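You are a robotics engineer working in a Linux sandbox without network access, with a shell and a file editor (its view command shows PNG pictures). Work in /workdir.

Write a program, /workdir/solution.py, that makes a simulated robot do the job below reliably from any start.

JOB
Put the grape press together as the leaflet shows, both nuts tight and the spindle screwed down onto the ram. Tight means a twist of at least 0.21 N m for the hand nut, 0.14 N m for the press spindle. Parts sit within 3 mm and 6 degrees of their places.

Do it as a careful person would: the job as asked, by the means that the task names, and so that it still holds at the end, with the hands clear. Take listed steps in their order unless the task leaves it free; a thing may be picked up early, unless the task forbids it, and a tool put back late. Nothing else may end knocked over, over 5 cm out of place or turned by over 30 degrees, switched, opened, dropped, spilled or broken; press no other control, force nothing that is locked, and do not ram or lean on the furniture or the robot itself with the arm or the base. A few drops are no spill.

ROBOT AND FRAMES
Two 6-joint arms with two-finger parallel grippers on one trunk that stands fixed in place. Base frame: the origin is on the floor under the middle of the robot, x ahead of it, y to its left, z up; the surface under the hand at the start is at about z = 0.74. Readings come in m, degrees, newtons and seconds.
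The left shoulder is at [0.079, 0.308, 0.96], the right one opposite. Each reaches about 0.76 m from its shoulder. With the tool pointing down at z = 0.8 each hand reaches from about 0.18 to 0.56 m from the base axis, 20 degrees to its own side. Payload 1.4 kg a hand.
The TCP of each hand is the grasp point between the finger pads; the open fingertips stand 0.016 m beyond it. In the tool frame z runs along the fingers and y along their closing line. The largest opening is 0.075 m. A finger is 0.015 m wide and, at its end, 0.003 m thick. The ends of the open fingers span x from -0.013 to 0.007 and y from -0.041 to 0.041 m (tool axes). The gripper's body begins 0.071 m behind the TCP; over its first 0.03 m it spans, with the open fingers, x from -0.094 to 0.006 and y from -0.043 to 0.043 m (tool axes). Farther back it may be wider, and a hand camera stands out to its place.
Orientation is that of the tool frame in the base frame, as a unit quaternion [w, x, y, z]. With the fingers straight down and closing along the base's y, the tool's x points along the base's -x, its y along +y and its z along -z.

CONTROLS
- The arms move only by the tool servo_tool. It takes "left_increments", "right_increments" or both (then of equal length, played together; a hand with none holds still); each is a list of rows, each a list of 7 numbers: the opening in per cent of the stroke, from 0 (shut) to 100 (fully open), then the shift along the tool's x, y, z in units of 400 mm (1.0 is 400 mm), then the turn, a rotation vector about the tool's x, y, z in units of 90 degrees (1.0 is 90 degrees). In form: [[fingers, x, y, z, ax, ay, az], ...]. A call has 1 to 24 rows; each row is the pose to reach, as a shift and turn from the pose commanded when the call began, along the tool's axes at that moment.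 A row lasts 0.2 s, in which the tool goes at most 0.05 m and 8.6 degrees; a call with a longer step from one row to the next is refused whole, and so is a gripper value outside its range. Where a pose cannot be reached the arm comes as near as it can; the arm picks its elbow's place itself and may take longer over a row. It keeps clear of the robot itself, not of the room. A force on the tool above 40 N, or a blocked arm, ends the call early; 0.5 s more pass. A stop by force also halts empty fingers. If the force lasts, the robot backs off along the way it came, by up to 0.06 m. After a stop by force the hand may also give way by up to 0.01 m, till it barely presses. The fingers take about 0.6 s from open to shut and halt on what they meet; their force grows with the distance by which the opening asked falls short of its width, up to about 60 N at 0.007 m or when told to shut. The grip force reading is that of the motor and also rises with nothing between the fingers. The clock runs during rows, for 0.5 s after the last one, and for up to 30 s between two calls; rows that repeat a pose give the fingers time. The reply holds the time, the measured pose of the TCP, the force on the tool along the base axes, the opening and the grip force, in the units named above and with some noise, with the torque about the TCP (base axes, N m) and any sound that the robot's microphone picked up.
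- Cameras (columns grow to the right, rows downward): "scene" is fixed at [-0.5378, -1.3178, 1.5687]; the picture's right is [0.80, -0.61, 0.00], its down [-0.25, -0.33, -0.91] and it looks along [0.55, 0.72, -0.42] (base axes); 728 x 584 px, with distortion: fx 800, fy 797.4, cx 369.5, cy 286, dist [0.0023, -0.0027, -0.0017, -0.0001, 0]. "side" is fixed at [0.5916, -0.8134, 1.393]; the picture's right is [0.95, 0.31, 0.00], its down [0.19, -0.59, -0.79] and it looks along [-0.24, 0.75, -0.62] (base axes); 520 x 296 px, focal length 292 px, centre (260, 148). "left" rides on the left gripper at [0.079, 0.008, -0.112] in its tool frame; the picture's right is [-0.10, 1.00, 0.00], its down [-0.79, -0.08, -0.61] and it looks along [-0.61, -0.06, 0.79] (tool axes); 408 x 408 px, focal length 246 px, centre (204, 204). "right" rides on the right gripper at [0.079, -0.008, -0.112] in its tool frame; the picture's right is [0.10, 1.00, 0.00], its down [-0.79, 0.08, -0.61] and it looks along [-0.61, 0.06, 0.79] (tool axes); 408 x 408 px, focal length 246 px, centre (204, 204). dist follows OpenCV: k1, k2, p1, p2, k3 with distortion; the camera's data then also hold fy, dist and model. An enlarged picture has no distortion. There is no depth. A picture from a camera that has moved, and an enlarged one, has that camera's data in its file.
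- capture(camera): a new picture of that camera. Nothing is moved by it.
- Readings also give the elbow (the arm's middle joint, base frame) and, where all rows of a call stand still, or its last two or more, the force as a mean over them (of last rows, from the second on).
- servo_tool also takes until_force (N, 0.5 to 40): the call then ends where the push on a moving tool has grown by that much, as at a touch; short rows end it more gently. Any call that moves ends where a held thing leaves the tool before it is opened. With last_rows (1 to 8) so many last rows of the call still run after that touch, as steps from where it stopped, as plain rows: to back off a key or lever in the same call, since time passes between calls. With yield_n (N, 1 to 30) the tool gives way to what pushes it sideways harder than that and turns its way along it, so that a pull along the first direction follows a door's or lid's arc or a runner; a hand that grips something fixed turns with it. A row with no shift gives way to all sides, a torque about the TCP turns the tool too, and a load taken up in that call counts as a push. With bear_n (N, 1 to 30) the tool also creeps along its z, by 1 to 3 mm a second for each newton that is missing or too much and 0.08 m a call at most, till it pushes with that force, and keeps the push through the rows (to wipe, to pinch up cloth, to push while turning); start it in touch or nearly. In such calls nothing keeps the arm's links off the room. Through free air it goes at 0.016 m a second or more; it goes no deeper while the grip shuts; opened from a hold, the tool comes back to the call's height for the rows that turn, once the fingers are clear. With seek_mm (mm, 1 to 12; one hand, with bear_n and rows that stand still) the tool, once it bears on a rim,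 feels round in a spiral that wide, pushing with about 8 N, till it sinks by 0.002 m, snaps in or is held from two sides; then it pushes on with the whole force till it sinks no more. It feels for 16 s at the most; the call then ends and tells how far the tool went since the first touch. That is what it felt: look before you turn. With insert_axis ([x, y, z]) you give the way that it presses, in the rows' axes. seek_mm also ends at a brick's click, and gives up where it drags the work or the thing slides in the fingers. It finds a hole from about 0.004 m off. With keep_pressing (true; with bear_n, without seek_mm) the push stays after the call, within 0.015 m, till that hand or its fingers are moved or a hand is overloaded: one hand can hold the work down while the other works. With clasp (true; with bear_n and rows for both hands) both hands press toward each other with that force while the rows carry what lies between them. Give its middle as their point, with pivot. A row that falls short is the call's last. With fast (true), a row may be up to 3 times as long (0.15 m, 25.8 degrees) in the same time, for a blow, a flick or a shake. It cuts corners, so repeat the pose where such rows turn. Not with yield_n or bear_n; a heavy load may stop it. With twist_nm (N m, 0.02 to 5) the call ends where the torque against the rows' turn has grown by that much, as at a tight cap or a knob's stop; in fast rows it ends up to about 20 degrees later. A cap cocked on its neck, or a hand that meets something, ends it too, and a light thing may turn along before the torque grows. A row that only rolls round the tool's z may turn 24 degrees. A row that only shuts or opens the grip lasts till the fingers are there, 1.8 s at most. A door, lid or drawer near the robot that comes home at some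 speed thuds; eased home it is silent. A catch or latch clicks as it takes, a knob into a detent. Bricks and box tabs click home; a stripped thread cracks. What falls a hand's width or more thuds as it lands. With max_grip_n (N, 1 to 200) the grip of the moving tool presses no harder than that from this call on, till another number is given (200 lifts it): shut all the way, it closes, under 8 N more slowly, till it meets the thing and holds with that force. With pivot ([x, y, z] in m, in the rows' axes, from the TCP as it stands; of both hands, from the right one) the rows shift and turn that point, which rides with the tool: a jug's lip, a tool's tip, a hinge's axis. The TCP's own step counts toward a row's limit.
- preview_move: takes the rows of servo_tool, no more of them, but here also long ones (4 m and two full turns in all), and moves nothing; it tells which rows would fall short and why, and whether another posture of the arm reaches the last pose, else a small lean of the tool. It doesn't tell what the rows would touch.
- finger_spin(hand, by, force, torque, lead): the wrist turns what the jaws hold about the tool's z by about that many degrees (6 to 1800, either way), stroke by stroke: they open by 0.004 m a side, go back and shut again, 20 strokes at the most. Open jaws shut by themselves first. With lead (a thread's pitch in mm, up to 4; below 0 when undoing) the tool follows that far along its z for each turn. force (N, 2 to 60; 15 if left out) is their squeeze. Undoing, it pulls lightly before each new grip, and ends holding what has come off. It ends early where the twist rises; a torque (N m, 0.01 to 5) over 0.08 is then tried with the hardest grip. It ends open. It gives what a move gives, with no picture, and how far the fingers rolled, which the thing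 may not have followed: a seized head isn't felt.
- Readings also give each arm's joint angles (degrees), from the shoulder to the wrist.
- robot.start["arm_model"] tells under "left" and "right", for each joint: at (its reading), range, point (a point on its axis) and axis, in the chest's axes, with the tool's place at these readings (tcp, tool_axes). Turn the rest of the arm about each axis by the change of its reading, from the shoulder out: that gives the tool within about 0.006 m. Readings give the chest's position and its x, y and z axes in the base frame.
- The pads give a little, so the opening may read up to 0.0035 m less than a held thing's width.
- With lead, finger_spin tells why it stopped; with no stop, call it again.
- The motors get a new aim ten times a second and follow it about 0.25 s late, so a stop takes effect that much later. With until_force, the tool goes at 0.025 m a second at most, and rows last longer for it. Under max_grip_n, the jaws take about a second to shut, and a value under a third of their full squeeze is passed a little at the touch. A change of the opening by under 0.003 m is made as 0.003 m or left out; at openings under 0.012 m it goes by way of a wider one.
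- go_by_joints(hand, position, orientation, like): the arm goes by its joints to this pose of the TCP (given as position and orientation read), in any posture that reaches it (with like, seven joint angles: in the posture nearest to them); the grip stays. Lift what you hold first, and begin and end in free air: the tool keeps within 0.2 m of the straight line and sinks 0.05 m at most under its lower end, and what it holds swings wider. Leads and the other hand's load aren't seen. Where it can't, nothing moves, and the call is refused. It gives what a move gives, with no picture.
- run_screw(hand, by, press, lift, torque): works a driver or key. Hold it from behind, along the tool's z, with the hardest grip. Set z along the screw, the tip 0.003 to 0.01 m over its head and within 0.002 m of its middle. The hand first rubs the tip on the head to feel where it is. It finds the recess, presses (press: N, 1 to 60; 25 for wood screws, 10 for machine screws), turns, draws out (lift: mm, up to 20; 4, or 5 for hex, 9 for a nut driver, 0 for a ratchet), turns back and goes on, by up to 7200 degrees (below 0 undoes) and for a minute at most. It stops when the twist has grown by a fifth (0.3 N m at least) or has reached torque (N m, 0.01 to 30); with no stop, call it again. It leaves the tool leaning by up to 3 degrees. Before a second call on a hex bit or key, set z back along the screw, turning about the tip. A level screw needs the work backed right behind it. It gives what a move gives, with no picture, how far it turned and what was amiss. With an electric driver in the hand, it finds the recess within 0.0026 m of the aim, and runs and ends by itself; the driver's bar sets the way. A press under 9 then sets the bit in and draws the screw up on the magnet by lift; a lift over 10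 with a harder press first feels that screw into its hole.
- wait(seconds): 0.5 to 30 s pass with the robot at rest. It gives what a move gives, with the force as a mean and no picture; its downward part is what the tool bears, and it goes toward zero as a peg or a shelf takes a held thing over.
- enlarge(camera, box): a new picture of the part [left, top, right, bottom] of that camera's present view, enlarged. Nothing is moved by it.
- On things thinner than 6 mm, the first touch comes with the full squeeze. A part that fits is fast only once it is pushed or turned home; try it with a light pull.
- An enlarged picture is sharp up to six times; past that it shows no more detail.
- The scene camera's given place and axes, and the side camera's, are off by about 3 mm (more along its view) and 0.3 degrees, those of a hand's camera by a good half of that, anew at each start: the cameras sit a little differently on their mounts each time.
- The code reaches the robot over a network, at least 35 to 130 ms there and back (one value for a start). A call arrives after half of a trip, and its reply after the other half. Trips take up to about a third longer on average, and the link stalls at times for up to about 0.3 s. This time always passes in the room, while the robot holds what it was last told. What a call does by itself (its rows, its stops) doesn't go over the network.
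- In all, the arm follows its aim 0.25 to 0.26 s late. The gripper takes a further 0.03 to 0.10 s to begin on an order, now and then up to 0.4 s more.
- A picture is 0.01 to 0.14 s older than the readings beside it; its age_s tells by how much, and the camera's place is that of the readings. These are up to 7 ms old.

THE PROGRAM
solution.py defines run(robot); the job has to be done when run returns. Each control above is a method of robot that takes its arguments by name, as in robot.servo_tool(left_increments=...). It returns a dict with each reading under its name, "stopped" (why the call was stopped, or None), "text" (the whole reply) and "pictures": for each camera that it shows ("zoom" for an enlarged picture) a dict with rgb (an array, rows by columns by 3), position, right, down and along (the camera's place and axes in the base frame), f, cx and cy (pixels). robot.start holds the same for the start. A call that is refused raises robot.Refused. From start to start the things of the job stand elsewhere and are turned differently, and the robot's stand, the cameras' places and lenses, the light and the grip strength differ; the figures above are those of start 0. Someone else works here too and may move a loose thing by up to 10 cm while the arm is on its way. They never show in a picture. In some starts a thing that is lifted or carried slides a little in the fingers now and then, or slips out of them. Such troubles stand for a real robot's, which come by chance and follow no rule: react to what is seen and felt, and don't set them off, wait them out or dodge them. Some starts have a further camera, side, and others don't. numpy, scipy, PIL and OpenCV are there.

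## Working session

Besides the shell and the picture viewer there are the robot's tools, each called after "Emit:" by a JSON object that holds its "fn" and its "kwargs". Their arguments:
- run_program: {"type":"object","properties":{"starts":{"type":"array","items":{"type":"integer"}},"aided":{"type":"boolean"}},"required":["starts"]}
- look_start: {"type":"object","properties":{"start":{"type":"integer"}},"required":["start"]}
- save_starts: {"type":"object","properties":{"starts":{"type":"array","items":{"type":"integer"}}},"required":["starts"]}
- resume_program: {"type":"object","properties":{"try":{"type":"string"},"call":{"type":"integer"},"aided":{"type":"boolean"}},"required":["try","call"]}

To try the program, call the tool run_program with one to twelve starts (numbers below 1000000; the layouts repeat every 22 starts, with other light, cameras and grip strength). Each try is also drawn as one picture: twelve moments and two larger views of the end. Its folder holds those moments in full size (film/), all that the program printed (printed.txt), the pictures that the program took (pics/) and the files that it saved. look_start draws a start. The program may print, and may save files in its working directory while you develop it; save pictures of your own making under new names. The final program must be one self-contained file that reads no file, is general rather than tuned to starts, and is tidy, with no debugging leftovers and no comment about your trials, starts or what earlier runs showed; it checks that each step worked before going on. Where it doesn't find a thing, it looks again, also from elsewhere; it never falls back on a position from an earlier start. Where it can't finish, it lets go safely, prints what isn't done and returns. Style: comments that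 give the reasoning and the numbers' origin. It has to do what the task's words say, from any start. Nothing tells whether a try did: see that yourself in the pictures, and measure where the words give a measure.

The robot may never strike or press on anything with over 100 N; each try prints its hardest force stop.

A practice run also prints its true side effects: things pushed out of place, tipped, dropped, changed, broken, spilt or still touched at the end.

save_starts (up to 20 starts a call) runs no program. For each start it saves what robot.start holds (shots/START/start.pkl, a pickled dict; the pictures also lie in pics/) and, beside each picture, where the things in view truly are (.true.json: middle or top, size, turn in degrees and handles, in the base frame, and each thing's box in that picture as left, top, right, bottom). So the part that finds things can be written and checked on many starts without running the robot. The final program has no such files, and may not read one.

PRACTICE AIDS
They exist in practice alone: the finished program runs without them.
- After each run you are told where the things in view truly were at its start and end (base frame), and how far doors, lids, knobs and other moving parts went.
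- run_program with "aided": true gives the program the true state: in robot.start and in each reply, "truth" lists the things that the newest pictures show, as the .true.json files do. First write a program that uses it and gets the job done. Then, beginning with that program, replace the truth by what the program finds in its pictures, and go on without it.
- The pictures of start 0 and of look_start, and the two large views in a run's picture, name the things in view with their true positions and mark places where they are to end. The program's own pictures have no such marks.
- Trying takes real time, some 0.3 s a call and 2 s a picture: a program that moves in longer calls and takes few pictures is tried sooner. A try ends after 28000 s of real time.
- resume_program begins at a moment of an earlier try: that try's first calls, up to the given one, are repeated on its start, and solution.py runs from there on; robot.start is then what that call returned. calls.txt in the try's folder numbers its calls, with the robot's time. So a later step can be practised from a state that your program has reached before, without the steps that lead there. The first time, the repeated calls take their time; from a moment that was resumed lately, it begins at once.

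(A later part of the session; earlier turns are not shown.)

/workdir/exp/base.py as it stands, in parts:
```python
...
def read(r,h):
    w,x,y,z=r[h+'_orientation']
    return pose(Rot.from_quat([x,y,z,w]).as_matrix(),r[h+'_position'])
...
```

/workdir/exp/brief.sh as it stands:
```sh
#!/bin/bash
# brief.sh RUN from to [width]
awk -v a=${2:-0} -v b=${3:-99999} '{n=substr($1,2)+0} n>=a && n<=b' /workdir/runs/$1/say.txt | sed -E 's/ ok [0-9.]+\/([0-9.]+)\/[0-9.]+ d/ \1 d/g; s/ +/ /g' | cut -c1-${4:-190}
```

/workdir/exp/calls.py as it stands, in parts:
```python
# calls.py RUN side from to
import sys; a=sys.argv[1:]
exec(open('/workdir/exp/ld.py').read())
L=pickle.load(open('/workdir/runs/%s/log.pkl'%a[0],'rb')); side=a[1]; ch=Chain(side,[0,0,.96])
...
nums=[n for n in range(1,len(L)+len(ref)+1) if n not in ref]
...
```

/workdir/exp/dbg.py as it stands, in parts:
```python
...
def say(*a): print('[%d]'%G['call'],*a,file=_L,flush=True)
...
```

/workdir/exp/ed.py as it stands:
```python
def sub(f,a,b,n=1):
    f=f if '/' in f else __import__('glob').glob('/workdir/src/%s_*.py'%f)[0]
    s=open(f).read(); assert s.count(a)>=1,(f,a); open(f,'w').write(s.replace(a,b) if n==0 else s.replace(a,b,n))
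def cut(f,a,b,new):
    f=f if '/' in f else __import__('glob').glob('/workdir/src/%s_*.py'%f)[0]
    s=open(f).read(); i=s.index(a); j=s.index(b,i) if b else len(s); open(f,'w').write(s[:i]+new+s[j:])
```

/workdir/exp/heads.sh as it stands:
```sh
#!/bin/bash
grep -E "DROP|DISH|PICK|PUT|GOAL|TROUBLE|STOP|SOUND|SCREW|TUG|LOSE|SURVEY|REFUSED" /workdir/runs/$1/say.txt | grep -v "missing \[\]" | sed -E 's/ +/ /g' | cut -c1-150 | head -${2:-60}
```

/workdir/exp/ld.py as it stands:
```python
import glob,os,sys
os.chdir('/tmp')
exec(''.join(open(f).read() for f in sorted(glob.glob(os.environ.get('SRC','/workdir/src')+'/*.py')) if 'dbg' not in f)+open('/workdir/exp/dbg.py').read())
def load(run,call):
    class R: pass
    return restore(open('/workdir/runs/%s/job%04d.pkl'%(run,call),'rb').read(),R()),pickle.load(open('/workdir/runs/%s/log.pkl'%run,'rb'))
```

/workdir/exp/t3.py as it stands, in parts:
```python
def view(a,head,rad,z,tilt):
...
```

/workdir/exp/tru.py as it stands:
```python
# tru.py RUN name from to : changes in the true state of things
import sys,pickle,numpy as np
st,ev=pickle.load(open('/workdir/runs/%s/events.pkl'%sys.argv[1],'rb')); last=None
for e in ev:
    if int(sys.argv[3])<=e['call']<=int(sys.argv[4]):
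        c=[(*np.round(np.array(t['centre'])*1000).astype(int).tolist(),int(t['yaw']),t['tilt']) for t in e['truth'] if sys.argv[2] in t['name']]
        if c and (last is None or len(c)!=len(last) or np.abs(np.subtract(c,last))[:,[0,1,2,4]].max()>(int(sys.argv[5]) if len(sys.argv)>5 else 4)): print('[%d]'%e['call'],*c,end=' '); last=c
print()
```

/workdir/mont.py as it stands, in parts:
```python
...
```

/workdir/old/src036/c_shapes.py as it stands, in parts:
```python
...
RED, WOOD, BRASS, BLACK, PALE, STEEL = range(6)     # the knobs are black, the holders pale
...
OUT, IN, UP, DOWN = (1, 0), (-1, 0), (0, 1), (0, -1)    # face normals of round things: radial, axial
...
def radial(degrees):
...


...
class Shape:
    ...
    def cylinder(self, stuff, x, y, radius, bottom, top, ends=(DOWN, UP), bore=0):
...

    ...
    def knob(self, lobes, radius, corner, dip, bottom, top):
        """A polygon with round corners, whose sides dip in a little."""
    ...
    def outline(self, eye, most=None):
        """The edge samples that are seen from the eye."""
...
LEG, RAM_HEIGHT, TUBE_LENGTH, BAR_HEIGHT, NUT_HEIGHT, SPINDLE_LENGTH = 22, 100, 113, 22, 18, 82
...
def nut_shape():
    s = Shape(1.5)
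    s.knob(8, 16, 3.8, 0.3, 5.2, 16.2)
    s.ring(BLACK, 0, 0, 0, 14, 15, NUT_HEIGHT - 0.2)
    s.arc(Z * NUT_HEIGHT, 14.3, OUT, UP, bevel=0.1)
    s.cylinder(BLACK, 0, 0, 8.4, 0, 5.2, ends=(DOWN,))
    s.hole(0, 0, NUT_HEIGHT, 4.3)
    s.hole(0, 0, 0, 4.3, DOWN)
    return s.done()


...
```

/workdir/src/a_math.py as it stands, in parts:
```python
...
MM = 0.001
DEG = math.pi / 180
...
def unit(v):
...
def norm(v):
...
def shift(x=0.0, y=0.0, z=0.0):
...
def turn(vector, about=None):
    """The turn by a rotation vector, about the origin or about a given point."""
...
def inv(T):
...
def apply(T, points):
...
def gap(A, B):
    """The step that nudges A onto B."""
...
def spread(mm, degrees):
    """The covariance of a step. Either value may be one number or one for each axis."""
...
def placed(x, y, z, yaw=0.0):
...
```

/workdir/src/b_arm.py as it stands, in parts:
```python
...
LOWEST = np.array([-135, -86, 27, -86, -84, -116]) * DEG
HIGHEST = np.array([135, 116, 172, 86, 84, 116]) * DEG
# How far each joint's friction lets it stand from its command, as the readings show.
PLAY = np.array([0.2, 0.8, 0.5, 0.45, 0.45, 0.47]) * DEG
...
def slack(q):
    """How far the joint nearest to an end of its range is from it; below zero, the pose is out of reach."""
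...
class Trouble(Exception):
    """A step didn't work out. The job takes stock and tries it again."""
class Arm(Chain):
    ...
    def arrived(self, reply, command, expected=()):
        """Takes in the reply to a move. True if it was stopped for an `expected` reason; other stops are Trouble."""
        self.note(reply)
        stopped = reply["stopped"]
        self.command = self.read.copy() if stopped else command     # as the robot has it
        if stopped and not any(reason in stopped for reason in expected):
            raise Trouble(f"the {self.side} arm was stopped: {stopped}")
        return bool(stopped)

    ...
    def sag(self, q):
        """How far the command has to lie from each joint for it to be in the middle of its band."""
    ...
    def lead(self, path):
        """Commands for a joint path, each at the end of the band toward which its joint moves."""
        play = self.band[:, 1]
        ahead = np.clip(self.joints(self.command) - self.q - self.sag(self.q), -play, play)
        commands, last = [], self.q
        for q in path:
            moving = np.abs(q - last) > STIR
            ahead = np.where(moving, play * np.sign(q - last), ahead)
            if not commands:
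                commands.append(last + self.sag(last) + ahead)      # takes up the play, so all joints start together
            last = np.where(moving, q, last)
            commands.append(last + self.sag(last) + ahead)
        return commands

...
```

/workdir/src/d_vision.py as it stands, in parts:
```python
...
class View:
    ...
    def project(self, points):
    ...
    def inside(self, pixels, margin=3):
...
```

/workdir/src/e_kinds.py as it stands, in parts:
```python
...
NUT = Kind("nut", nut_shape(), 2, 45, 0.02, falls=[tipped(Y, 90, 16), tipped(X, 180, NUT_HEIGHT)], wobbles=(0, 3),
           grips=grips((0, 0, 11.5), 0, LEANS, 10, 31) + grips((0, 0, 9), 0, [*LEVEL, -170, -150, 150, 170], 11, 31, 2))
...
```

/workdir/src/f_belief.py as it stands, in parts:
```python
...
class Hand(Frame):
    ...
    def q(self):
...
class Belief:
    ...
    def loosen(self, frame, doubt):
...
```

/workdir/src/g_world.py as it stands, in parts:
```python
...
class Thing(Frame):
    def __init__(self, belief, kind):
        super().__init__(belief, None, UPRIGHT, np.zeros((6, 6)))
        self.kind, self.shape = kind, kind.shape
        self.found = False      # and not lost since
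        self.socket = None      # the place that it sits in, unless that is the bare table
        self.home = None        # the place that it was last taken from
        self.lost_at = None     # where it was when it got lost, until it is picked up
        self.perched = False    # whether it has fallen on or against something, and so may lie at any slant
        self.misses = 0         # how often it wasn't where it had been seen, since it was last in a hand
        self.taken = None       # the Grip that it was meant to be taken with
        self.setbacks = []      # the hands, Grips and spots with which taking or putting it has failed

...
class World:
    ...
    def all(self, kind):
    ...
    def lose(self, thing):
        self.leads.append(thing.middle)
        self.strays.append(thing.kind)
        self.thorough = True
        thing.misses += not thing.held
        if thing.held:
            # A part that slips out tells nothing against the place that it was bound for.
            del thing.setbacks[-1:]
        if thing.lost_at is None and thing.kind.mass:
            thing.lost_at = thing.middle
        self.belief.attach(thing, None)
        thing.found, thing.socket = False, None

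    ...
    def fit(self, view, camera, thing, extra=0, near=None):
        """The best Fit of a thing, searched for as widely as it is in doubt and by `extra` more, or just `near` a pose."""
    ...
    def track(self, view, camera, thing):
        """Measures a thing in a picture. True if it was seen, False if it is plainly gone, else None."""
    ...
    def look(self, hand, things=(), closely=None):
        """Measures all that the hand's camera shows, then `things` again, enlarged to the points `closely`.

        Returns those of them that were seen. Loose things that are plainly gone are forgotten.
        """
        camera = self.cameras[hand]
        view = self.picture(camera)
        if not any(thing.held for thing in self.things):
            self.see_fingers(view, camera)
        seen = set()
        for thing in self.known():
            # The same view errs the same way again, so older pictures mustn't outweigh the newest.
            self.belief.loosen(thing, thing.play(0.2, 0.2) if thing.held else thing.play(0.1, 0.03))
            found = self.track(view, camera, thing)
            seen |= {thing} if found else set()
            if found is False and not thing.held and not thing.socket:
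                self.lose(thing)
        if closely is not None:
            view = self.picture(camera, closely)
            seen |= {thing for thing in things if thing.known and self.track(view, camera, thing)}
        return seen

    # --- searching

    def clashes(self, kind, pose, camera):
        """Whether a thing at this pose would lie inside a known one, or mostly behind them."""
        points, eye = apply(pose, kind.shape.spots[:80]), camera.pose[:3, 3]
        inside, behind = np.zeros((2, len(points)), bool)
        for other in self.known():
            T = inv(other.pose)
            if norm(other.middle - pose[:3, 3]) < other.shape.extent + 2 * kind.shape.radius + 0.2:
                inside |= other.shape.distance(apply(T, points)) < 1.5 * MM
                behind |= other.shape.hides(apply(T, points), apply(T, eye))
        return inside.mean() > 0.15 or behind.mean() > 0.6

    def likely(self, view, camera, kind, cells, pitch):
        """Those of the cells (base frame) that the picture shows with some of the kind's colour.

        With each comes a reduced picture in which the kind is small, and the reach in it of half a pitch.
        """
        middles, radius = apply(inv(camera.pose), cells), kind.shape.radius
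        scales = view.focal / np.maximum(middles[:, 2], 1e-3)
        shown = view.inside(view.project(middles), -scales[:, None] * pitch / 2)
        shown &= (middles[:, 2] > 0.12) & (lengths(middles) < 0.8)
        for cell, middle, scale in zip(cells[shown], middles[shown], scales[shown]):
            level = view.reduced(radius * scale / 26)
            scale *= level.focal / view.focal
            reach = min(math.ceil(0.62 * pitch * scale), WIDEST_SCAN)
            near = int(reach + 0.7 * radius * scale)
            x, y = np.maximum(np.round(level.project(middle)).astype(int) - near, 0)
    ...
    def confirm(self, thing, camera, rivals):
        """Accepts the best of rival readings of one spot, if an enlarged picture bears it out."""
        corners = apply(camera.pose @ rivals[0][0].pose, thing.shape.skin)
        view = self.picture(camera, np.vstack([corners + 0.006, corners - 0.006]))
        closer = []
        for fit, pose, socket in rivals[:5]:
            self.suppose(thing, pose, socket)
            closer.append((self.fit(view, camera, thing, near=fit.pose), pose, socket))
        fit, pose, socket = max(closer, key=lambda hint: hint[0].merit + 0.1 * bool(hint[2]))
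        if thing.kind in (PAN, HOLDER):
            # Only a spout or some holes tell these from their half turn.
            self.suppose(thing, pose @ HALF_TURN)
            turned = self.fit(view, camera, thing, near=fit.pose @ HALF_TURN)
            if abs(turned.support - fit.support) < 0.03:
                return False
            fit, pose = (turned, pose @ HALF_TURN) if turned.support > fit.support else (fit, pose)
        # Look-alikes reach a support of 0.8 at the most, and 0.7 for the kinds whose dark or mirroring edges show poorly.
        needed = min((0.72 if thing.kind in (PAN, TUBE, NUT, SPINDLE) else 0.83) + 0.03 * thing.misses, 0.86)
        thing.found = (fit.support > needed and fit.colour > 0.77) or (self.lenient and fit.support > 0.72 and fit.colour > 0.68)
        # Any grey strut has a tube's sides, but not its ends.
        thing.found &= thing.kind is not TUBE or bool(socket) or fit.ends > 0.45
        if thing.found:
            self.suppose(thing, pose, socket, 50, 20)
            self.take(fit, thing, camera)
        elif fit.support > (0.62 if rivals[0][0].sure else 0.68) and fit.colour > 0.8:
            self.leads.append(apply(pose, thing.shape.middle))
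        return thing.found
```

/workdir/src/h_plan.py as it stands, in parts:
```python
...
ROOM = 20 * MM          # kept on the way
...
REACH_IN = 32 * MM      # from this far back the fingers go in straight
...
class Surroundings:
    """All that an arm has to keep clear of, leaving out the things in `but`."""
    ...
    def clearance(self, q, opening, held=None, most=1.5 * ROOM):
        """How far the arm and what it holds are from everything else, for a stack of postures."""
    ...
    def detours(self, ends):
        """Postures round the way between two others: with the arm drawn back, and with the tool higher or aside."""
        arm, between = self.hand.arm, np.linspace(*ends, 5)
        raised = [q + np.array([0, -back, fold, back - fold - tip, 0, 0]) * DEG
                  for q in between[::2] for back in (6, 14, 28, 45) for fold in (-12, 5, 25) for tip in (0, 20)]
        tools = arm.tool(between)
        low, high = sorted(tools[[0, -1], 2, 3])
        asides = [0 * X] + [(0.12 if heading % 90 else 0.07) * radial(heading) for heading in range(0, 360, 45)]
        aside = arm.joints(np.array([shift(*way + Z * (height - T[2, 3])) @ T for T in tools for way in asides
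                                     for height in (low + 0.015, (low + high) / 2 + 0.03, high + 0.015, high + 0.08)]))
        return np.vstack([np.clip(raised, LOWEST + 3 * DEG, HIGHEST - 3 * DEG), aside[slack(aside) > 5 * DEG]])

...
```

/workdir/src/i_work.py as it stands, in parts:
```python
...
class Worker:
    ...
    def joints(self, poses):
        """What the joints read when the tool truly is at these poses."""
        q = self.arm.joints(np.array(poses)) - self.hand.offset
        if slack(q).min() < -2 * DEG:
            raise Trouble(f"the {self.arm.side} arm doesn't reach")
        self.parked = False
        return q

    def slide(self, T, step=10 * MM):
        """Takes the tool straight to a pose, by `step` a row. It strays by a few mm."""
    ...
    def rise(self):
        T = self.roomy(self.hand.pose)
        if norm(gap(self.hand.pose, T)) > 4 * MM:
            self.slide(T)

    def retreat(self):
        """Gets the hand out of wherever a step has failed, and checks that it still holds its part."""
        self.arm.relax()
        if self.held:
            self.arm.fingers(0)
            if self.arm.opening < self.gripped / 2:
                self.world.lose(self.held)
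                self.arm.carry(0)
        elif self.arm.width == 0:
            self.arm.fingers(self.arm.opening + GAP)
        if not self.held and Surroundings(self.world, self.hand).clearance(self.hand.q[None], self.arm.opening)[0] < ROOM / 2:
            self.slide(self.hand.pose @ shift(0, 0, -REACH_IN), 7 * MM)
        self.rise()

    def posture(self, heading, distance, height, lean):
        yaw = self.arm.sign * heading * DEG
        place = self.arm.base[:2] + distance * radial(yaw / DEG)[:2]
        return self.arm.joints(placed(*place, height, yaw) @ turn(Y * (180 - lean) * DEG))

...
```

```bash
cd /workdir && cat > /tmp/e1.py <<'P'
exec(open('/workdir/exp/ed.py').read())
# rows that fall short
sub('b','''        stopped = reply["stopped"]
        self.command''','''        # A row that falls short, as of the robot's own body, is the call's last.
        stopped = reply["stopped"] or ("out of reach" in reply["text"] and "out of reach")
        self.command''')
sub('b','''            commands.append(last + self.sag(last) + ahead)
        return commands''','''            commands.append(last + self.sag(last) + ahead)
        return np.clip(commands, LOWEST - SPARE_RANGE, HIGHEST + SPARE_RANGE)''')
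sub('b','''# How far each joint's friction''','''SPARE_RANGE = 2 * DEG   # the joints go this much farther
# How far each joint's friction''')
sub('i','slack(q).min() < -2 * DEG','slack(q).min() < -SPARE_RANGE')
sub('h','''        return np.vstack([np.clip(raised, LOWEST + 3 * DEG, HIGHEST - 3 * DEG), aside[slack(aside) > 5 * DEG]])''',
'''        return np.vstack([self.hand.within_range(np.array(raised), 3 * DEG), aside[slack(aside - self.hand.offset) > 4 * DEG]])''')
sub('i','''        return self.arm.joints(placed(*place, height, yaw) @ turn(Y * (180 - lean) * DEG))''','''        return self.hand.within_range(self.arm.joints(placed(*place, height, yaw) @ turn(Y * (180 - lean) * DEG)), DEG)''')
sub('i','''        if not self.held and Surroundings(self.world, self.hand).clearance(self.hand.q[None], self.arm.opening)[0] < ROOM / 2:
            self.slide(self.hand.pose @ shift(0, 0, -REACH_IN), 7 * MM)
        self.rise()''','''        if not self.held and Surroundings(self.world, self.hand).clearance(self.hand.q[None], self.arm.opening)[0] < ROOM / 2:
            with contextlib.suppress(Trouble):
                self.slide(self.hand.pose @ shift(0, 0, -REACH_IN), 7 * MM)
        self.rise()''')
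sub('i','''        if norm(gap(self.hand.pose, T)) > 4 * MM:
            self.slide(T)''','''        if norm(gap(self.hand.pose, T)) > 4 * MM and slack(self.arm.q) > -SPARE_RANGE:
            self.slide(T)''')
# glare
sub('g','''        # Any grey strut''','''        # Glare or a shadow may change the colour of a whole face, but not an outline as clear as this.
        thing.found |= fit.support > 0.92 and fit.ends > 0.8 and rivals[0][0].colour > 0.7
        # Any grey strut''')
# nut
sub('g','''            seen |= {thing for thing in things if thing.known and self.track(view, camera, thing)}
        return seen
''','''            seen |= {thing for thing in things if thing.known and self.track(view, camera, thing)}
            for thing in things:
                if thing.kind is NUT and thing.known and thing.strayed and not thing.socket:
                    self.check_side(view, camera, thing, thing in seen)
        return seen

    def check_side(self, view, camera, nut, seen):
        """A nut that has fallen is easily taken the wrong way round. If it was, that is put right, and is Trouble."""
        pose, before = inv(camera.pose) @ nut.pose, nut.local
        facing = unit(inv(pose)[:3, 3])[2]
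        flipped = before @ turn(X * math.pi, Z * (NUT_COLLAR + 5.5) * MM)      # about the middle of its lobes
        if abs(facing) < 0.53:
            # From the side, the collar shows in the outline.
            support = self.fit(view, camera, nut, spread(1.5, 3)).support
            nut.local = flipped
            wrong = self.fit(view, camera, nut, spread(1.5, 3)).support > max(support + 0.12, 0.7)
        else:
            # Black on black, it shows only as relief: the shade bends by 0.1 or more from mm to mm, on the top by 0.05 at most.
            face = Z * (NUT_HEIGHT if facing > 0 else NUT_COLLAR)
            rays = np.array([[face + r * radial(angle) for r in range(6, 13)] for angle in range(0, 360, 3)]) * MM
            pixels = np.round(view.project(apply(pose, rays))).astype(int)
            wrong = seen and view.inside(pixels).all()
            if wrong:
                shades = view.tones.mean(axis=2)[pixels[..., 1], pixels[..., 0]].reshape(24, 5, -1).mean(axis=1)
                wrong = (np.median(np.abs(np.diff(shades, 2)).max(axis=1)) > 0.075) == (facing > 0)
        nut.local = flipped if wrong else before
        if wrong:
            self.belief.loosen(nut, spread(2.5, 4))
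            raise Trouble("the nut lies the other way round")
''')
sub('g','''        self.perched = False    # whether''','''        self.strayed = False    # whether it has ever got lost
        self.perched = False    # whether''')
sub('g','''        self.thorough = True
        thing.misses''','''        self.thorough = thing.strayed = True
        thing.misses''')
sub('c','s.knob(8, 16, 3.8, 0.3, 5.2, 16.2)','s.knob(8, 16, 3.8, 0.3, NUT_COLLAR, 16.2)')
sub('c','s.cylinder(BLACK, 0, 0, 8.4, 0, 5.2, ends=(DOWN,))','s.cylinder(BLACK, 0, 0, 8.4, 0, NUT_COLLAR, ends=(DOWN,))')
P
python3 /tmp/e1.py; grep -n "NUT_HEIGHT" src/c_shapes.py | head -2; sed -n 1,62p src/f_belief.py
```

```text
176:LEG, RAM_HEIGHT, TUBE_LENGTH, BAR_HEIGHT, NUT_HEIGHT, SPINDLE_LENGTH = 22, 100, 113, 22, 18, 82
277:    s.ring(BLACK, 0, 0, 0, 14, 15, NUT_HEIGHT - 0.2)


# ---------------------------------------------------------------------------
# One Kalman filter holds the errors of the arms, the cameras and the things together. The
# readings are off by millimetres and degrees, so every picture also calibrates the arm.
# ---------------------------------------------------------------------------
class Frame:
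    """A pose relative to a parent frame (None: the base), known to within a small step along its own axes."""

    def __init__(self, belief, parent, local, doubt):
        self.belief, self.parent, self.local = belief, parent, local
        self.terms = belief.add(self, doubt)

    @property
    def pose(self):
        return self.local if self.parent is None else self.parent.pose @ self.local

    def motions(self):
        """How each of the filter's terms would move this frame, told in the base frame."""
        M = self.belief.motions(self.parent)
        M[:, self.terms] += adjoint(self.pose)
        return M

    def correct(self, error):
        self.local = moved(self.local, error)


class Hand(Frame):
    """Where an arm's tool truly is: each joint's reading is off by a fixed part and one that wanders with posture."""

    FIXED, WANDER, BACKLASH = 1.2 * DEG, 0.2 * DEG, 0.03 * DEG

    def __init__(self, belief, arm):
        super().__init__(belief, None, None, np.diag(np.repeat([self.FIXED, self.WANDER], 6)) ** 2)
        self.arm, self.errors, self.aged_at = arm, np.zeros(12), arm.q

    @property
    def offset(self):
        return self.errors[:6] + self.errors[6:]

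    @property
    def q(self):
        return self.arm.q + self.offset

    @property
    def pose(self):
        return self.arm.tool(self.q)

    def motions(self):
        M = self.belief.motions(None)
        M[:, self.terms] = np.tile(adjoint(shift(*self.pose[:3, 3])) @ self.arm.jacobian(self.q), 2)
        return M

    def correct(self, error):
        self.errors += error

    def age(self):
        """Forgets the wandering part as far as the arm has moved; a joint that has stirred may have backlash."""
        travel = np.abs(self.arm.q - self.aged_at)
        self.aged_at = self.arm.q
        kept = math.exp(-norm(travel) / (120 * DEG))
        terms, P = np.arange(self.terms.start + 6, self.terms.stop), self.belief.doubt
```

```bash
cd /workdir && exp/heads.sh 036_start0 200 | grep -A30 "GOAL crossbar" | head -32; exp/brief.sh 036_start0 470 600 175 | grep -v " settle" | head -60
```

```text
[491] GOAL crossbar
[491] PICK left crossbar at [ 263.3 -170. 751.1] cost 0.3 t=654
[494] LOSE crossbar [ 263.3 -170. 751.1]
[495] TROUBLE the crossbar isn't seen where it should be
[496] SURVEY missing ['crossbar']
[496] GOAL crossbar
[506] PICK left crossbar at [ 282.5 -239.3 752.3] cost 0.4 t=711
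[522] PUT left crossbar pan [478.4 51.7 865.5] t=735
[551] PICK left crossbar at [478.8 50.3 875.1] cost 0.3 t=771
[568] PUT left crossbar pan [477.5 45.9 865.5] t=788
[695] TROUBLE the crossbar doesn't go down into its place
[698] GOAL crossbar
[698] PUT left crossbar pan [477.5 45.9 865.5] t=906
[875] PICK right crossbar at [478.4 51.6 876.4] cost 0.4 t=1071
[892] PUT right crossbar pan [478.9 47.8 865.5] t=1096
[1045] TROUBLE the crossbar doesn't go down into its place
[1048] GOAL crossbar
[1048] PUT right crossbar pan [479.3 47.4 865.5] t=1231
[1111] GOAL nut
[1113] PICK left nut at [ 326.1 -272.6 749. ] cost 0.5 t=1301
[1136] PUT left nut pan [484. 147.7 895.4] t=1330
[1180] SCREW left nut lean 20 [ 60. -105.] t=1370
[1301] GOAL nut
[1303] PICK right nut at [ 440.4 -354.9 748.5] cost 0.2 t=1657
[1323] PUT right nut pan [473.5 -49.4 895.5] t=1677
[1356] SCREW right nut lean 30 [ 90. -30.] t=1711
[1514] GOAL spindle
[1514] PICK right spindle at [ 438.6 -433.5 752.2] cost 0.7 t=2046
[1529] PUT right spindle crossbar [480.3 51.6 879.3] t=2068
[1607] SCREW left spindle lean 40 [ 30. -90.] t=2143
[1702] STOP stopped in row 4 (left hand): the torque grew by the amount asked; the commanded pose is now the measured one
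[470] study tube 0.98 d0.0, z:tube 0.97 d0.0 miss(0.4 -0.9 161.5|-0.2 -0.0 -0.0) err[ 0.4 0.7 -2. ] t0
[479] creep [ 0. 0. 10.8] 3 lag 0.0 (0.4 -0.2 0.0|0.1 -0.2 0.2)
[485] creep [0. 0. 6.] 2 lag 3.0 (0.6 -1.5 3.0|-0.4 -0.4 -0.1)
[485] lower True (0.6 -1.5 2.0|-0.4 -0.4 -0.1)
[490] study pan 0.99 d1.2, tube 0.94 d2.5, z:pan 1.00 d0.0, z:tube 0.92 d0.5 miss(1.2 -1.1 0.2|-0.9 -0.5 -0.0) err[ 1. 0. -0.3] t0
[491] SURVEY missing []
[491] SURVEY missing []
[491] GOAL crossbar
[491] SURVEY missing []
[491] PICK left crossbar at [ 263.3 -170. 751.1] cost 0.3 t=654
[493] travel 2 (0.1 -1.4 1.5|-0.3 -0.0 0.0)
[494] LOSE crossbar [ 263.3 -170. 751.1]
[495] study cros GONE 0.69/0.51/0.74 d0.0 tilt0
[495] TROUBLE the crossbar isn't seen where it should be
[496] SURVEY missing ['crossbar']
[496] GOAL crossbar
[499] travel 3 (0.6 -0.7 -0.9|0.6 -0.2 -0.1)
[501] travel 2 (1.1 -0.1 -1.1|0.1 -0.2 0.5)
[503] fallen crossbar 26s true (277, -242, 751, 0)
[504] confirm crossbar True 0.92/1.00/1.00 z 0.99/0.99 e0.95 [ 283. -239. 752.] tilt 0 [5.8 2.7 0.8] 
[504] SURVEY missing []
[506] travel 2 (-2.4 -1.8 2.9|-0.9 -0.2 -0.8)
[506] PICK left crossbar at [ 282.5 -239.3 752.3] cost 0.4 t=711
[509] travel 3 (-0.5 1.3 3.7|-0.0 0.1 0.1)
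[511] study cros 0.98 d6.5, z:cros 0.96 d0.5 tilt0
[516] study cros 0.93 d0.7, z:cros 0.96 d0.4 tilt0
[522] study cros 0.91 d1.5, z:cros 0.92 d0.0 tilt5
[522] held (-4.8 -0.1 6.4|-115.3 -0.6 -137.9) open 29.9 tilt 36
[522] PUT left crossbar pan [478.4 51.7 865.5] t=735
[524] travel 2 (-0.7 2.0 -12.1|1.6 1.1 0.2)
[526] study cros 0.91 d0.1, z:cros 0.92 d0.0 miss(0.7 0.5 63.4|0.7 -1.3 -0.0) err[-1.3 0.6 -0.6] t2
[532] study cros 0.92 d0.1, z:cros 0.92 d0.0 miss(2.4 1.4 54.4|0.6 -0.3 0.1) err[-0.2 -0.1 -0.6] t1
[536] creep [0. 0. 8.] 3 lag 0.9 (0.4 -0.3 0.9|-0.2 -0.1 -0.3)
[538] study cros 0.92 d0.1, z:cros 0.92 d0.0 miss(1.0 -0.2 47.4|0.2 0.1 -0.4) err[-0.8 0.2 -0.6] t0
[542] creep [ 0. 0. 10.8] 3 lag 1.5 (1.0 0.4 1.5|-0.1 -0.1 0.0)
[545] creep [0. 0. 6.] 2 lag 0.6 (1.0 0.9 0.6|-0.0 0.1 0.1)
[545] lower True (1.0 0.9 -0.4|-0.0 0.1 0.1)
[550] study pan 0.66 d4.4, cros 0.97 d2.7, z:pan 0.63 d0.4, z:cros 0.98 d1.0 miss(3.7 -0.8 -2.3|0.3 0.4 -0.4) err[-3.6 0.8 -3.3] t0
[551] PICK left crossbar at [478.8 50.3 875.1] cost 0.3 t=771
[552] travel 1 (2.6 -1.4 5.0|-1.3 -0.6 -0.5)
[554] study cros 1.00 d0.1, z:cros 1.00 d0.2 tilt0
[559] study cros 0.99 d0.1, z:cros 1.00 d0.2 tilt0
[568] study cros 0.99 d1.1, z:cros 0.94 d0.5 tilt2
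[568] held (-3.0 -0.1 4.9|-89.1 0.4 -156.2) open 29.9 tilt 29
[568] PUT left crossbar pan [477.5 45.9 865.5] t=788
[569] travel 1 (-4.7 0.5 -10.5|0.9 1.7 0.0)
[571] study pan no 0.04/0.58/0.71 d0.0, cros 0.96 d0.1, z:pan no 0.05/0.52/0.71 d0.0, z:cros 0.93 d0.2 miss(2.1 5.4 60.6|2.2 -0.9 0.1) err[-7.2 0.5 -0.4] t2
[574] study pan no 0.06/0.58/0.65 d0.0, cros 0.97 d0.2, z:pan no 0.06/0.60/0.65 d0.0, z:cros 0.95 d0.0 miss(1.0 2.6 52.1|1.0 -0.5 0.0) err[-6.9 0.1 -0.9] t1
[579] creep [ 0. -0. 8.] 3 lag -2.7 (-0.1 -0.5 -2.7|-0.1 0.1 0.0)
[581] study pan 0.73 d0.4, cros 0.95 d0.1, z:pan 0.70 d0.1, z:cros 0.95 d0.1 miss(-0.4 0.9 44.8|0.2 -0.1 -0.3) err[-6.5 0.5 -0.2] t1
[590] creep [ 0. 0. 10.8] 3 lag 7.9 (0.4 0.0 7.9|-0.2 -0.4 0.1)
[590] lower False (0.5 0.0 45.1|-0.2 -0.4 0.1)
[594] study pan 0.67 d0.2, cros 1.00 d0.0, z:pan no 0.06/0.59/0.78 d0.0, z:cros 0.98 d0.0 miss(-0.2 0.2 53.7|0.0 -0.2 -0.2) err[-6.6 0.1 -0.3] t1
[597] creep [ 0. -0. 8.] 3 lag 0.9 (0.4 0.4 0.9|-0.1 -0.1 0.1)
[599] study pan no 0.07/0.67/0.46 d0.0, cros 0.98 d0.0, z:pan no 0.07/0.60/0.65 d0.0, z:cros 0.97 d0.0 miss(-0.4 0.8 49.1|0.1 0.1 -0.2) err[-7.6 0.5 0.1] t1
```

```bash
cd /workdir && R=runs/036_start0; python3 mont.py mine/m.png 4 400 $R/ov0537.jpg $R/ov0538.jpg $R/ov0549.jpg $R/ov0550.jpg $R/ov0570.jpg $R/ov0580.jpg $R/ov0581.jpg $R/ov0874.jpg; exp/brief.sh 036_start0 850 900 175 | grep -v " settle"; python3 exp/tru.py 036_start0 pan 0 1700
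```

```text
[850] study pan 0.70 d0.4, cros 0.99 d0.0, z:pan 0.76 d0.1, z:cros 0.99 d0.0 miss(3.5 -0.8 51.0|-0.1 0.0 -0.0) err[-7.3 0.4 -0. ] t1
[858] study pan 0.64 d0.1, cros 0.98 d0.1, z:pan 0.68 d0.0, z:cros 0.97 d0.0 miss(4.0 -1.0 48.1|0.1 0.0 -0.1) err[-7.7 -0.4 -0.9] t1
[864] creep [ 0. 0. 10.8] 3 lag 1.0 (-0.4 0.6 1.0|-0.1 -0.2 0.0)
[867] creep [ 0. -0. 6.] 2 lag 3.7 (-1.2 0.1 3.7|-0.2 0.2 -0.2)
[867] lower True (-1.2 0.1 2.7|-0.2 0.2 -0.2)
[872] study pan 0.65 d0.8, cros 1.00 d3.9, z:pan no 0.14/0.58/0.79 d0.0, z:cros 0.99 d0.4 miss(5.5 -0.3 -0.1|0.4 0.2 -0.0) err[-6.3 0.3 -1.1] t0
[875] travel 2 (1.9 0.3 4.3|1.7 -1.2 -0.1)
[875] PICK right crossbar at [478.4 51.6 876.4] cost 0.4 t=1071
[877] travel 2 (0.7 -1.6 1.7|-0.1 -0.3 -0.4)
[879] study cros 0.99 d1.2, z:cros 1.00 d0.3 tilt0
[884] study cros 0.97 d0.3, z:cros 0.99 d0.3 tilt0
[892] study cros 0.95 d1.2, z:cros 0.96 d0.2 tilt4
[892] held (-1.5 0.0 1.3|-0.2 -0.4 0.0) open 29.9 tilt 38
[892] PUT right crossbar pan [478.9 47.8 865.5] t=1096
[893] travel 1 (-4.3 -2.5 -12.1|-1.7 1.7 -0.1)
[895] study cros 0.95 d0.2, z:cros 0.96 d0.1 miss(-1.3 5.4 60.6|1.4 1.6 0.0) err[-4.3 0.4 -0.4] t2
[4] (465, 45, 825, -95, 0) 
```

View /workdir/mine/m.png

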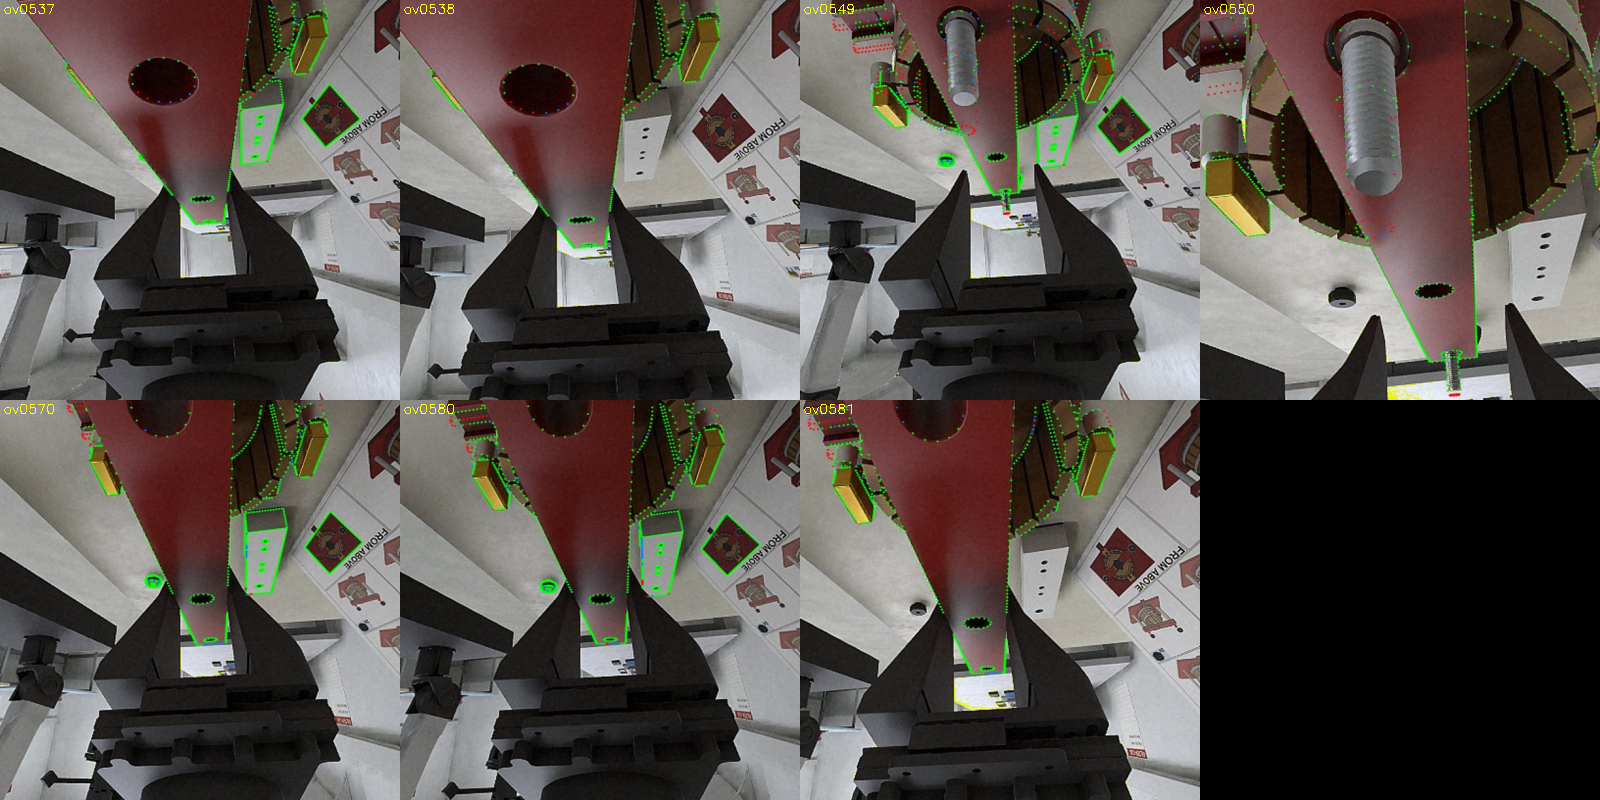

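```bash
cd /workdir && python3 - <<'P'
import re,glob,collections,numpy as np
D=collections.defaultdict(list)
for f in glob.glob('runs/03[0-6]*/say.txt'):
    for l in open(f):
        for z,n,sh,su,co,d in re.findall(r'(z:)?(\w+) ok ([\d.]+)/([\d.]+)/([\d.]+) d([\d.]+)',l):
            D[n].append((float(sh),float(su),float(d),bool(z)))
for n,a in D.items():
    a=np.array(a); o=n+': '
    for lo,hi in ((0,.15),(.15,.3),(.3,.5),(.5,2)):
        s=a[(a[:,0]>=lo)&(a[:,0]<hi)]
        o+='| %d, <.8: %d <.72: %d (big %d) '%(len(s),(s[:,1]<.8).sum(),(s[:,1]<.72).sum(),((s[:,1]<.8)&(s[:,2]>2.5)).sum())
    print(o)
P
exp/heads.sh 036_start7 40 | cut -c1-100; python3 exp/seat.py 036_start7; python3 exp/tru.py 036_start7 half 0 1700 1 | sed 's/\[/\n[/g' | tail -12
```

```text
dish: | 0, <.8: 0 <.72: 0 (big 0) | 0, <.8: 0 <.72: 0 (big 0) | 0, <.8: 0 <.72: 0 (big 0) | 424, <.8: 0 <.72: 0 (big 0) 
pan: | 1037, <.8: 72 <.72: 45 (big 1) | 769, <.8: 13 <.72: 3 (big 1) | 460, <.8: 2 <.72: 1 (big 1) | 197, <.8: 1 <.72: 0 (big 0) 
half: | 0, <.8: 0 <.72: 0 (big 0) | 0, <.8: 0 <.72: 0 (big 0) | 61, <.8: 0 <.72: 0 (big 0) | 1091, <.8: 2 <.72: 2 (big 2) 
stap: | 0, <.8: 0 <.72: 0 (big 0) | 0, <.8: 0 <.72: 0 (big 0) | 67, <.8: 2 <.72: 2 (big 0) | 748, <.8: 9 <.72: 5 (big 1) 
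ram: | 0, <.8: 0 <.72: 0 (big 0) | 0, <.8: 0 <.72: 0 (big 0) | 19, <.8: 1 <.72: 1 (big 0) | 391, <.8: 14 <.72: 3 (big 0) 
tube: | 0, <.8: 0 <.72: 0 (big 0) | 0, <.8: 0 <.72: 0 (big 0) | 6, <.8: 2 <.72: 2 (big 0) | 491, <.8: 31 <.72: 12 (big 0) 
cros: | 2, <.8: 0 <.72: 0 (big 0) | 21, <.8: 0 <.72: 0 (big 0) | 198, <.8: 0 <.72: 0 (big 0) | 584, <.8: 3 <.72: 2 (big 2) 
nut: | 1, <.8: 0 <.72: 0 (big 0) | 0, <.8: 0 <.72: 0 (big 0) | 4, <.8: 1 <.72: 0 (big 0) | 1023, <.8: 47 <.72: 8 (big 2) 
hold: | 0, <.8: 0 <.72: 0 (big 0) | 3, <.8: 0 <.72: 0 (big 0) | 22, <.8: 0 <.72: 0 (big 0) | 25, <.8: 0 <.72: 0 (big 0) 
spin: | 0, <.8: 0 <.72: 0 (big 0) | 0, <.8: 0 <.72: 0 (big 0) | 0, <.8: 0 <.72: 0 (big 0) | 588, <.8: 21 <.72: 8 (big 3) 
[57] GOAL strainer dish
[59] PICK left strainer dish at [274.1 294.1 748.5] cost 0.0 t=186
[76] PUT left strainer dish pan [335.3 75.3 752.4] t=208
[99] GOAL basket half
[99] PICK left basket half at [279.7 529.3 782.4] cost 0.3 t=231
[116] PUT left basket half pan [335.3 75.5 752.5] t=262
[155] GOAL basket half
[155] PICK left basket half at [460.3 276. 782.2] cost 0.3 t=316
[171] PUT left basket half pan [335.5 75.5 752.7] t=338
[211] DISH False (-0.3 0.3 -0.2|0.1 0.1 0.0)
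[211] GOAL staple
[213] PICK right staple at [ 396.9 -348.8 758.6] cost 0.0 t=387
[230] STOP stopped in row 6 (right hand): the held thing left the tool; the commanded pose is now th
[230] TROUBLE the right arm was stopped: stopped in row 6 (right hand): the held thing left the tool
[232] LOSE staple [ 391. -350. 781.5]
[232] SURVEY missing ['staple']
[232] GOAL staple
[236] PICK right staple at [529.1 -30.3 758.5] cost 1.8 t=414
[256] PUT right staple pan [344.3 -1.5 809.1] t=473
[281] GOAL staple
[281] PICK right staple at [ 372.7 -368.7 748.8] cost 0.9 t=496
[294] PUT right staple None [ 385.7 -116.1 746. ] t=518
[314] PICK right staple at [ 395.2 -101.1 745.1] cost 0.9 t=553
[328] PUT right staple None [ 385.7 -116.1 746. ] t=568
[345] PICK right staple at [ 393.3 -101.8 744.6] cost 0.9 t=584
[359] PUT right staple None [ 385.7 -116.1 746. ] t=598
[375] PICK right staple at [395.6 -98.9 744.9] cost 0.9 t=613
[387] PUT right staple None [ 385.7 -116.1 746. ] t=626
[405] PICK left staple at [ 395. -100.4 743.9] cost 0.7 t=658
[427] PUT left staple pan [323.3 149.1 808.5] t=686
[462] GOAL ram
[465] PICK right ram at [ 370.8 -189.9 790.3] cost 0.2 t=748
[478] PUT right ram pan [331.4 71.8 756.6] t=764
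[505] GOAL spacer tube
[507] PICK left spacer tube at [327.5 400.5 812.3] cost 0.3 t=802
[522] PUT left spacer tube pan [430.7 82.7 752.3] t=817
[554] GOAL spacer tube
[554] PICK left spacer tube at [258.4 411.6 812.5] cost 0.2 t=852
[567] PUT left spacer tube pan [231.7 60.3 753.1] t=868
[598] GOAL crossbar
036_start7 dish[1272] 0.4 1.1 | half+[1272] 1.7 0.9 -1.0 | half-[1272] 0.3 3.2 -1.0 | ram[1272] 0.2 0.1
dish [96] 0.2 0.1 [460] 0.5 2.1
half+ [152] 1.7 0.9 0.0
half- [205] 1.1 2.0 0.0 [460] 0.5 4.2 -1.0
ram [498] 0.4 1.1
[140] (460, 282, 782, -112, 0) (372, 85, 810, 9, 0) 
[148] (460, 282, 782, -112, 0) (372, 84, 799, 9, 0) 
[152] (460, 282, 782, -112, 0) (372, 84, 795, 9, 0) 
[169] (460, 283, 808, -111, 0) (372, 84, 795, 9, 0) 
[173] (296, 74, 891, -170, 0) (372, 84, 795, 9, 0) 
[176] (295, 72, 890, -171, 0) (372, 84, 795, 9, 0) 
[179] (295, 72, 825, -171, 0) (372, 84, 795, 9, 0) 
[185] (295, 72, 811, -171, 0) (372, 84, 795, 9, 0) 
[191] (306, 72, 810, -172, 0) (372, 84, 795, 9, 0) 
[199] (308, 74, 799, -171, 0) (372, 84, 795, 9, 0) 
[205] (308, 75, 795, -171, 0) (372, 84, 795, 9, 0) 
[460] (307, 77, 795, -172, 0) (372, 85, 795, 8, 0) 
```

```bash
cd /workdir && exp/brief.sh 036_start7 185 212 200; exp/brief.sh 036_start7 420 465 200; python3 exp/calls.py 036_start7 left 440 459 0;  python3 exp/tru.py 036_start7 staple 420 470 1 | sed 's/\[/\n[/g'; python3 exp/tru.py 036_start7 pan 0 1700 1
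```

```text
[185] creep [ 0. 0. 12.5] 4 lag 0.3 (-0.3 -0.3 0.3|-0.1 0.1 -0.1)
[187] study pan 0.92 d0.5, half 0.92 d0.0, z:pan 0.92 d0.1, z:half 0.92 d0.0 miss(11.9 -0.1 15.1|-0.2 0.1 -0.1) err[ 0.2 -1.1 -1.5] t0
[191] creep [-11.9 -1.6 0. ] 4 lag -0.2 (0.2 0.6 -0.4|-0.1 -0.0 -0.3)
[193] study pan 0.95 d2.8, half 0.91 d0.2, z:pan 0.96 d0.1, z:half 0.91 d0.1 miss(1.2 2.3 14.2|0.2 -0.0 -0.7) err[ 0.2 -1.2 -1.3] t0
[195] settle (1.1 1.6 0.2|0.2 -0.0 0.7) 2 (0.2 0.4 0.1|-0.0 -0.0 0.1)
[199] creep [ 0. 0. 13.3] 4 lag 1.1 (0.7 -0.3 1.1|-0.1 -0.0 0.1)
[201] study pan 0.94 d0.7, half 0.88 d0.1, z:pan 0.96 d0.1, z:half 0.89 d0.1 miss(-1.0 -0.4 2.3|-0.1 -0.0 0.2) err[ 0. -0.8 -2.2] t0
[203] settle (-1.1 -0.2 -1.1|-0.1 -0.0 -0.2) 2 (-0.4 -0.4 0.3|0.0 -0.1 -0.0)
[207] study pan 0.95 d0.2, half 0.85 d1.6, z:pan 0.92 d0.1, z:half 0.90 d0.1 miss(-1.0 -1.1 -0.6|-0.1 -0.1 -0.0) err[-0.1 -1. -1.1] t0
[208] SURVEY missing []
[209] travel 1 (-0.7 -0.3 0.1|-0.1 -0.4 -0.2)
[211] study pan 0.96 d1.2, dish 1.00 d0.4, z:pan 0.96 d0.1, z:dish 1.00 d0.0 miss(-0.3 0.3 -0.2|0.1 0.1 0.0) err[-0.5 0.1 -0.7] t0
[211] DISH False (-0.3 0.3 -0.2|0.1 0.1 0.0)
[211] SURVEY missing []
[211] GOAL staple
[211] SURVEY missing []
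[422] settle (-0.1 -1.0 -1.6|-0.3 -0.0 0.3) 6 (-0.7 -0.6 -0.4|0.0 -0.1 -0.2)
[427] study stap 0.99 d0.9, z:stap 0.98 d0.4 tilt89
[427] held (-7.8 -0.2 25.8|-170.7 -0.5 -53.8) open 31.1 tilt 14
[427] PUT left staple pan [323.3 149.1 808.5] t=686
[435] travel 8 (-2.8 0.1 -4.2|0.4 1.2 0.0)
[437] study pan 0.97 d4.7, stap 0.98 d0.1, z:pan 1.00 d0.1, z:stap 1.00 d0.1 miss(-2.6 -2.1 49.5|-0.3 0.9 0.1) err[-1.2 -2.4 -0.9] t1
[440] settle (2.8 0.3 2.1|-0.1 -0.7 0.2) 2 (-0.7 0.0 0.9|-0.1 0.6 0.3)
[442] study pan 0.94 d0.7, stap 0.98 d0.1, z:pan no 0.01/0.00/0.00 d0.0, z:stap 0.98 d0.1 miss(2.8 1.4 32.8|-0.0 -1.0 0.4) err[-1.6 -1.4 -0.6] t1
[443] settle (-2.0 -1.6 0.3|-0.0 1.0 -0.4) 1 (1.6 0.6 -0.6|0.1 -0.3 0.1)
[446] creep [0. 0. 8.] 3 lag 0.7 (0.9 0.2 0.7|-0.1 -0.2 0.0)
[448] study pan 0.96 d0.5, stap 0.98 d0.0, z:pan 0.95 d0.0, z:stap 0.99 d0.1 miss(1.3 1.3 25.2|-0.1 -0.3 0.9) err[-1.8 -1.6 -1.2] t1
[449] settle (-0.8 -1.4 -0.1|0.1 0.3 -0.9) 1 (-0.4 0.0 1.0|0.0 0.2 -0.2)
[457] creep [ 0.1 0.1 26. ] 8 lag 1.9 (0.4 -0.1 1.9|-0.0 -0.1 0.1)
[457] lower True (0.4 -0.1 0.9|-0.0 -0.1 0.1)
[462] study pan 0.97 d1.4, stap 0.96 d0.3, z:pan 1.00 d0.1, z:stap 1.00 d0.9 miss(0.7 0.1 0.5|-0.4 0.0 0.3) err[-1.4 -2.7 -0.9] t0
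[462] SURVEY missing []
[462] SURVEY missing []
[462] GOAL ram
[462] SURVEY missing []
[465] travel 3 (-0.7 -0.2 0.1|0.4 -0.2 0.1)
[465] PICK right ram at [ 370.8 -189.9 790.3] cost 0.2 t=748

[423] (353, 5, 828, 5, 0) (408, -91, 746, -28, 90) 
[425] (353, 5, 828, 5, 0) (407, -89, 786, -28, 89) 
[435] (353, 5, 828, 5, 0) (326, 155, 877, -175, 1) 
[440] (353, 5, 828, 5, 0) (331, 158, 860, -175, 1) 
[446] (353, 5, 828, 5, 0) (330, 158, 853, -175, 1) 
[460] (352, 7, 828, 4, 0) (329, 158, 828, -176, 0) 
[4] (341, 64, 825, 9, 0) Traceback (most recent call last):
  File "/workdir/exp/calls.py", line 3, in <module>
    exec(open('/workdir/exp/ld.py').read())
    ~~~~^^^^^^^^^^^^^^^^^^^^^^^^^^^^^^^^^^^
  File "<string>", line 3, in <module>
  File "<string>", line 1220, in <module>
  File "<string>", line 691, in nut_shape
NameError: name 'NUT_COLLAR' is not defined
```

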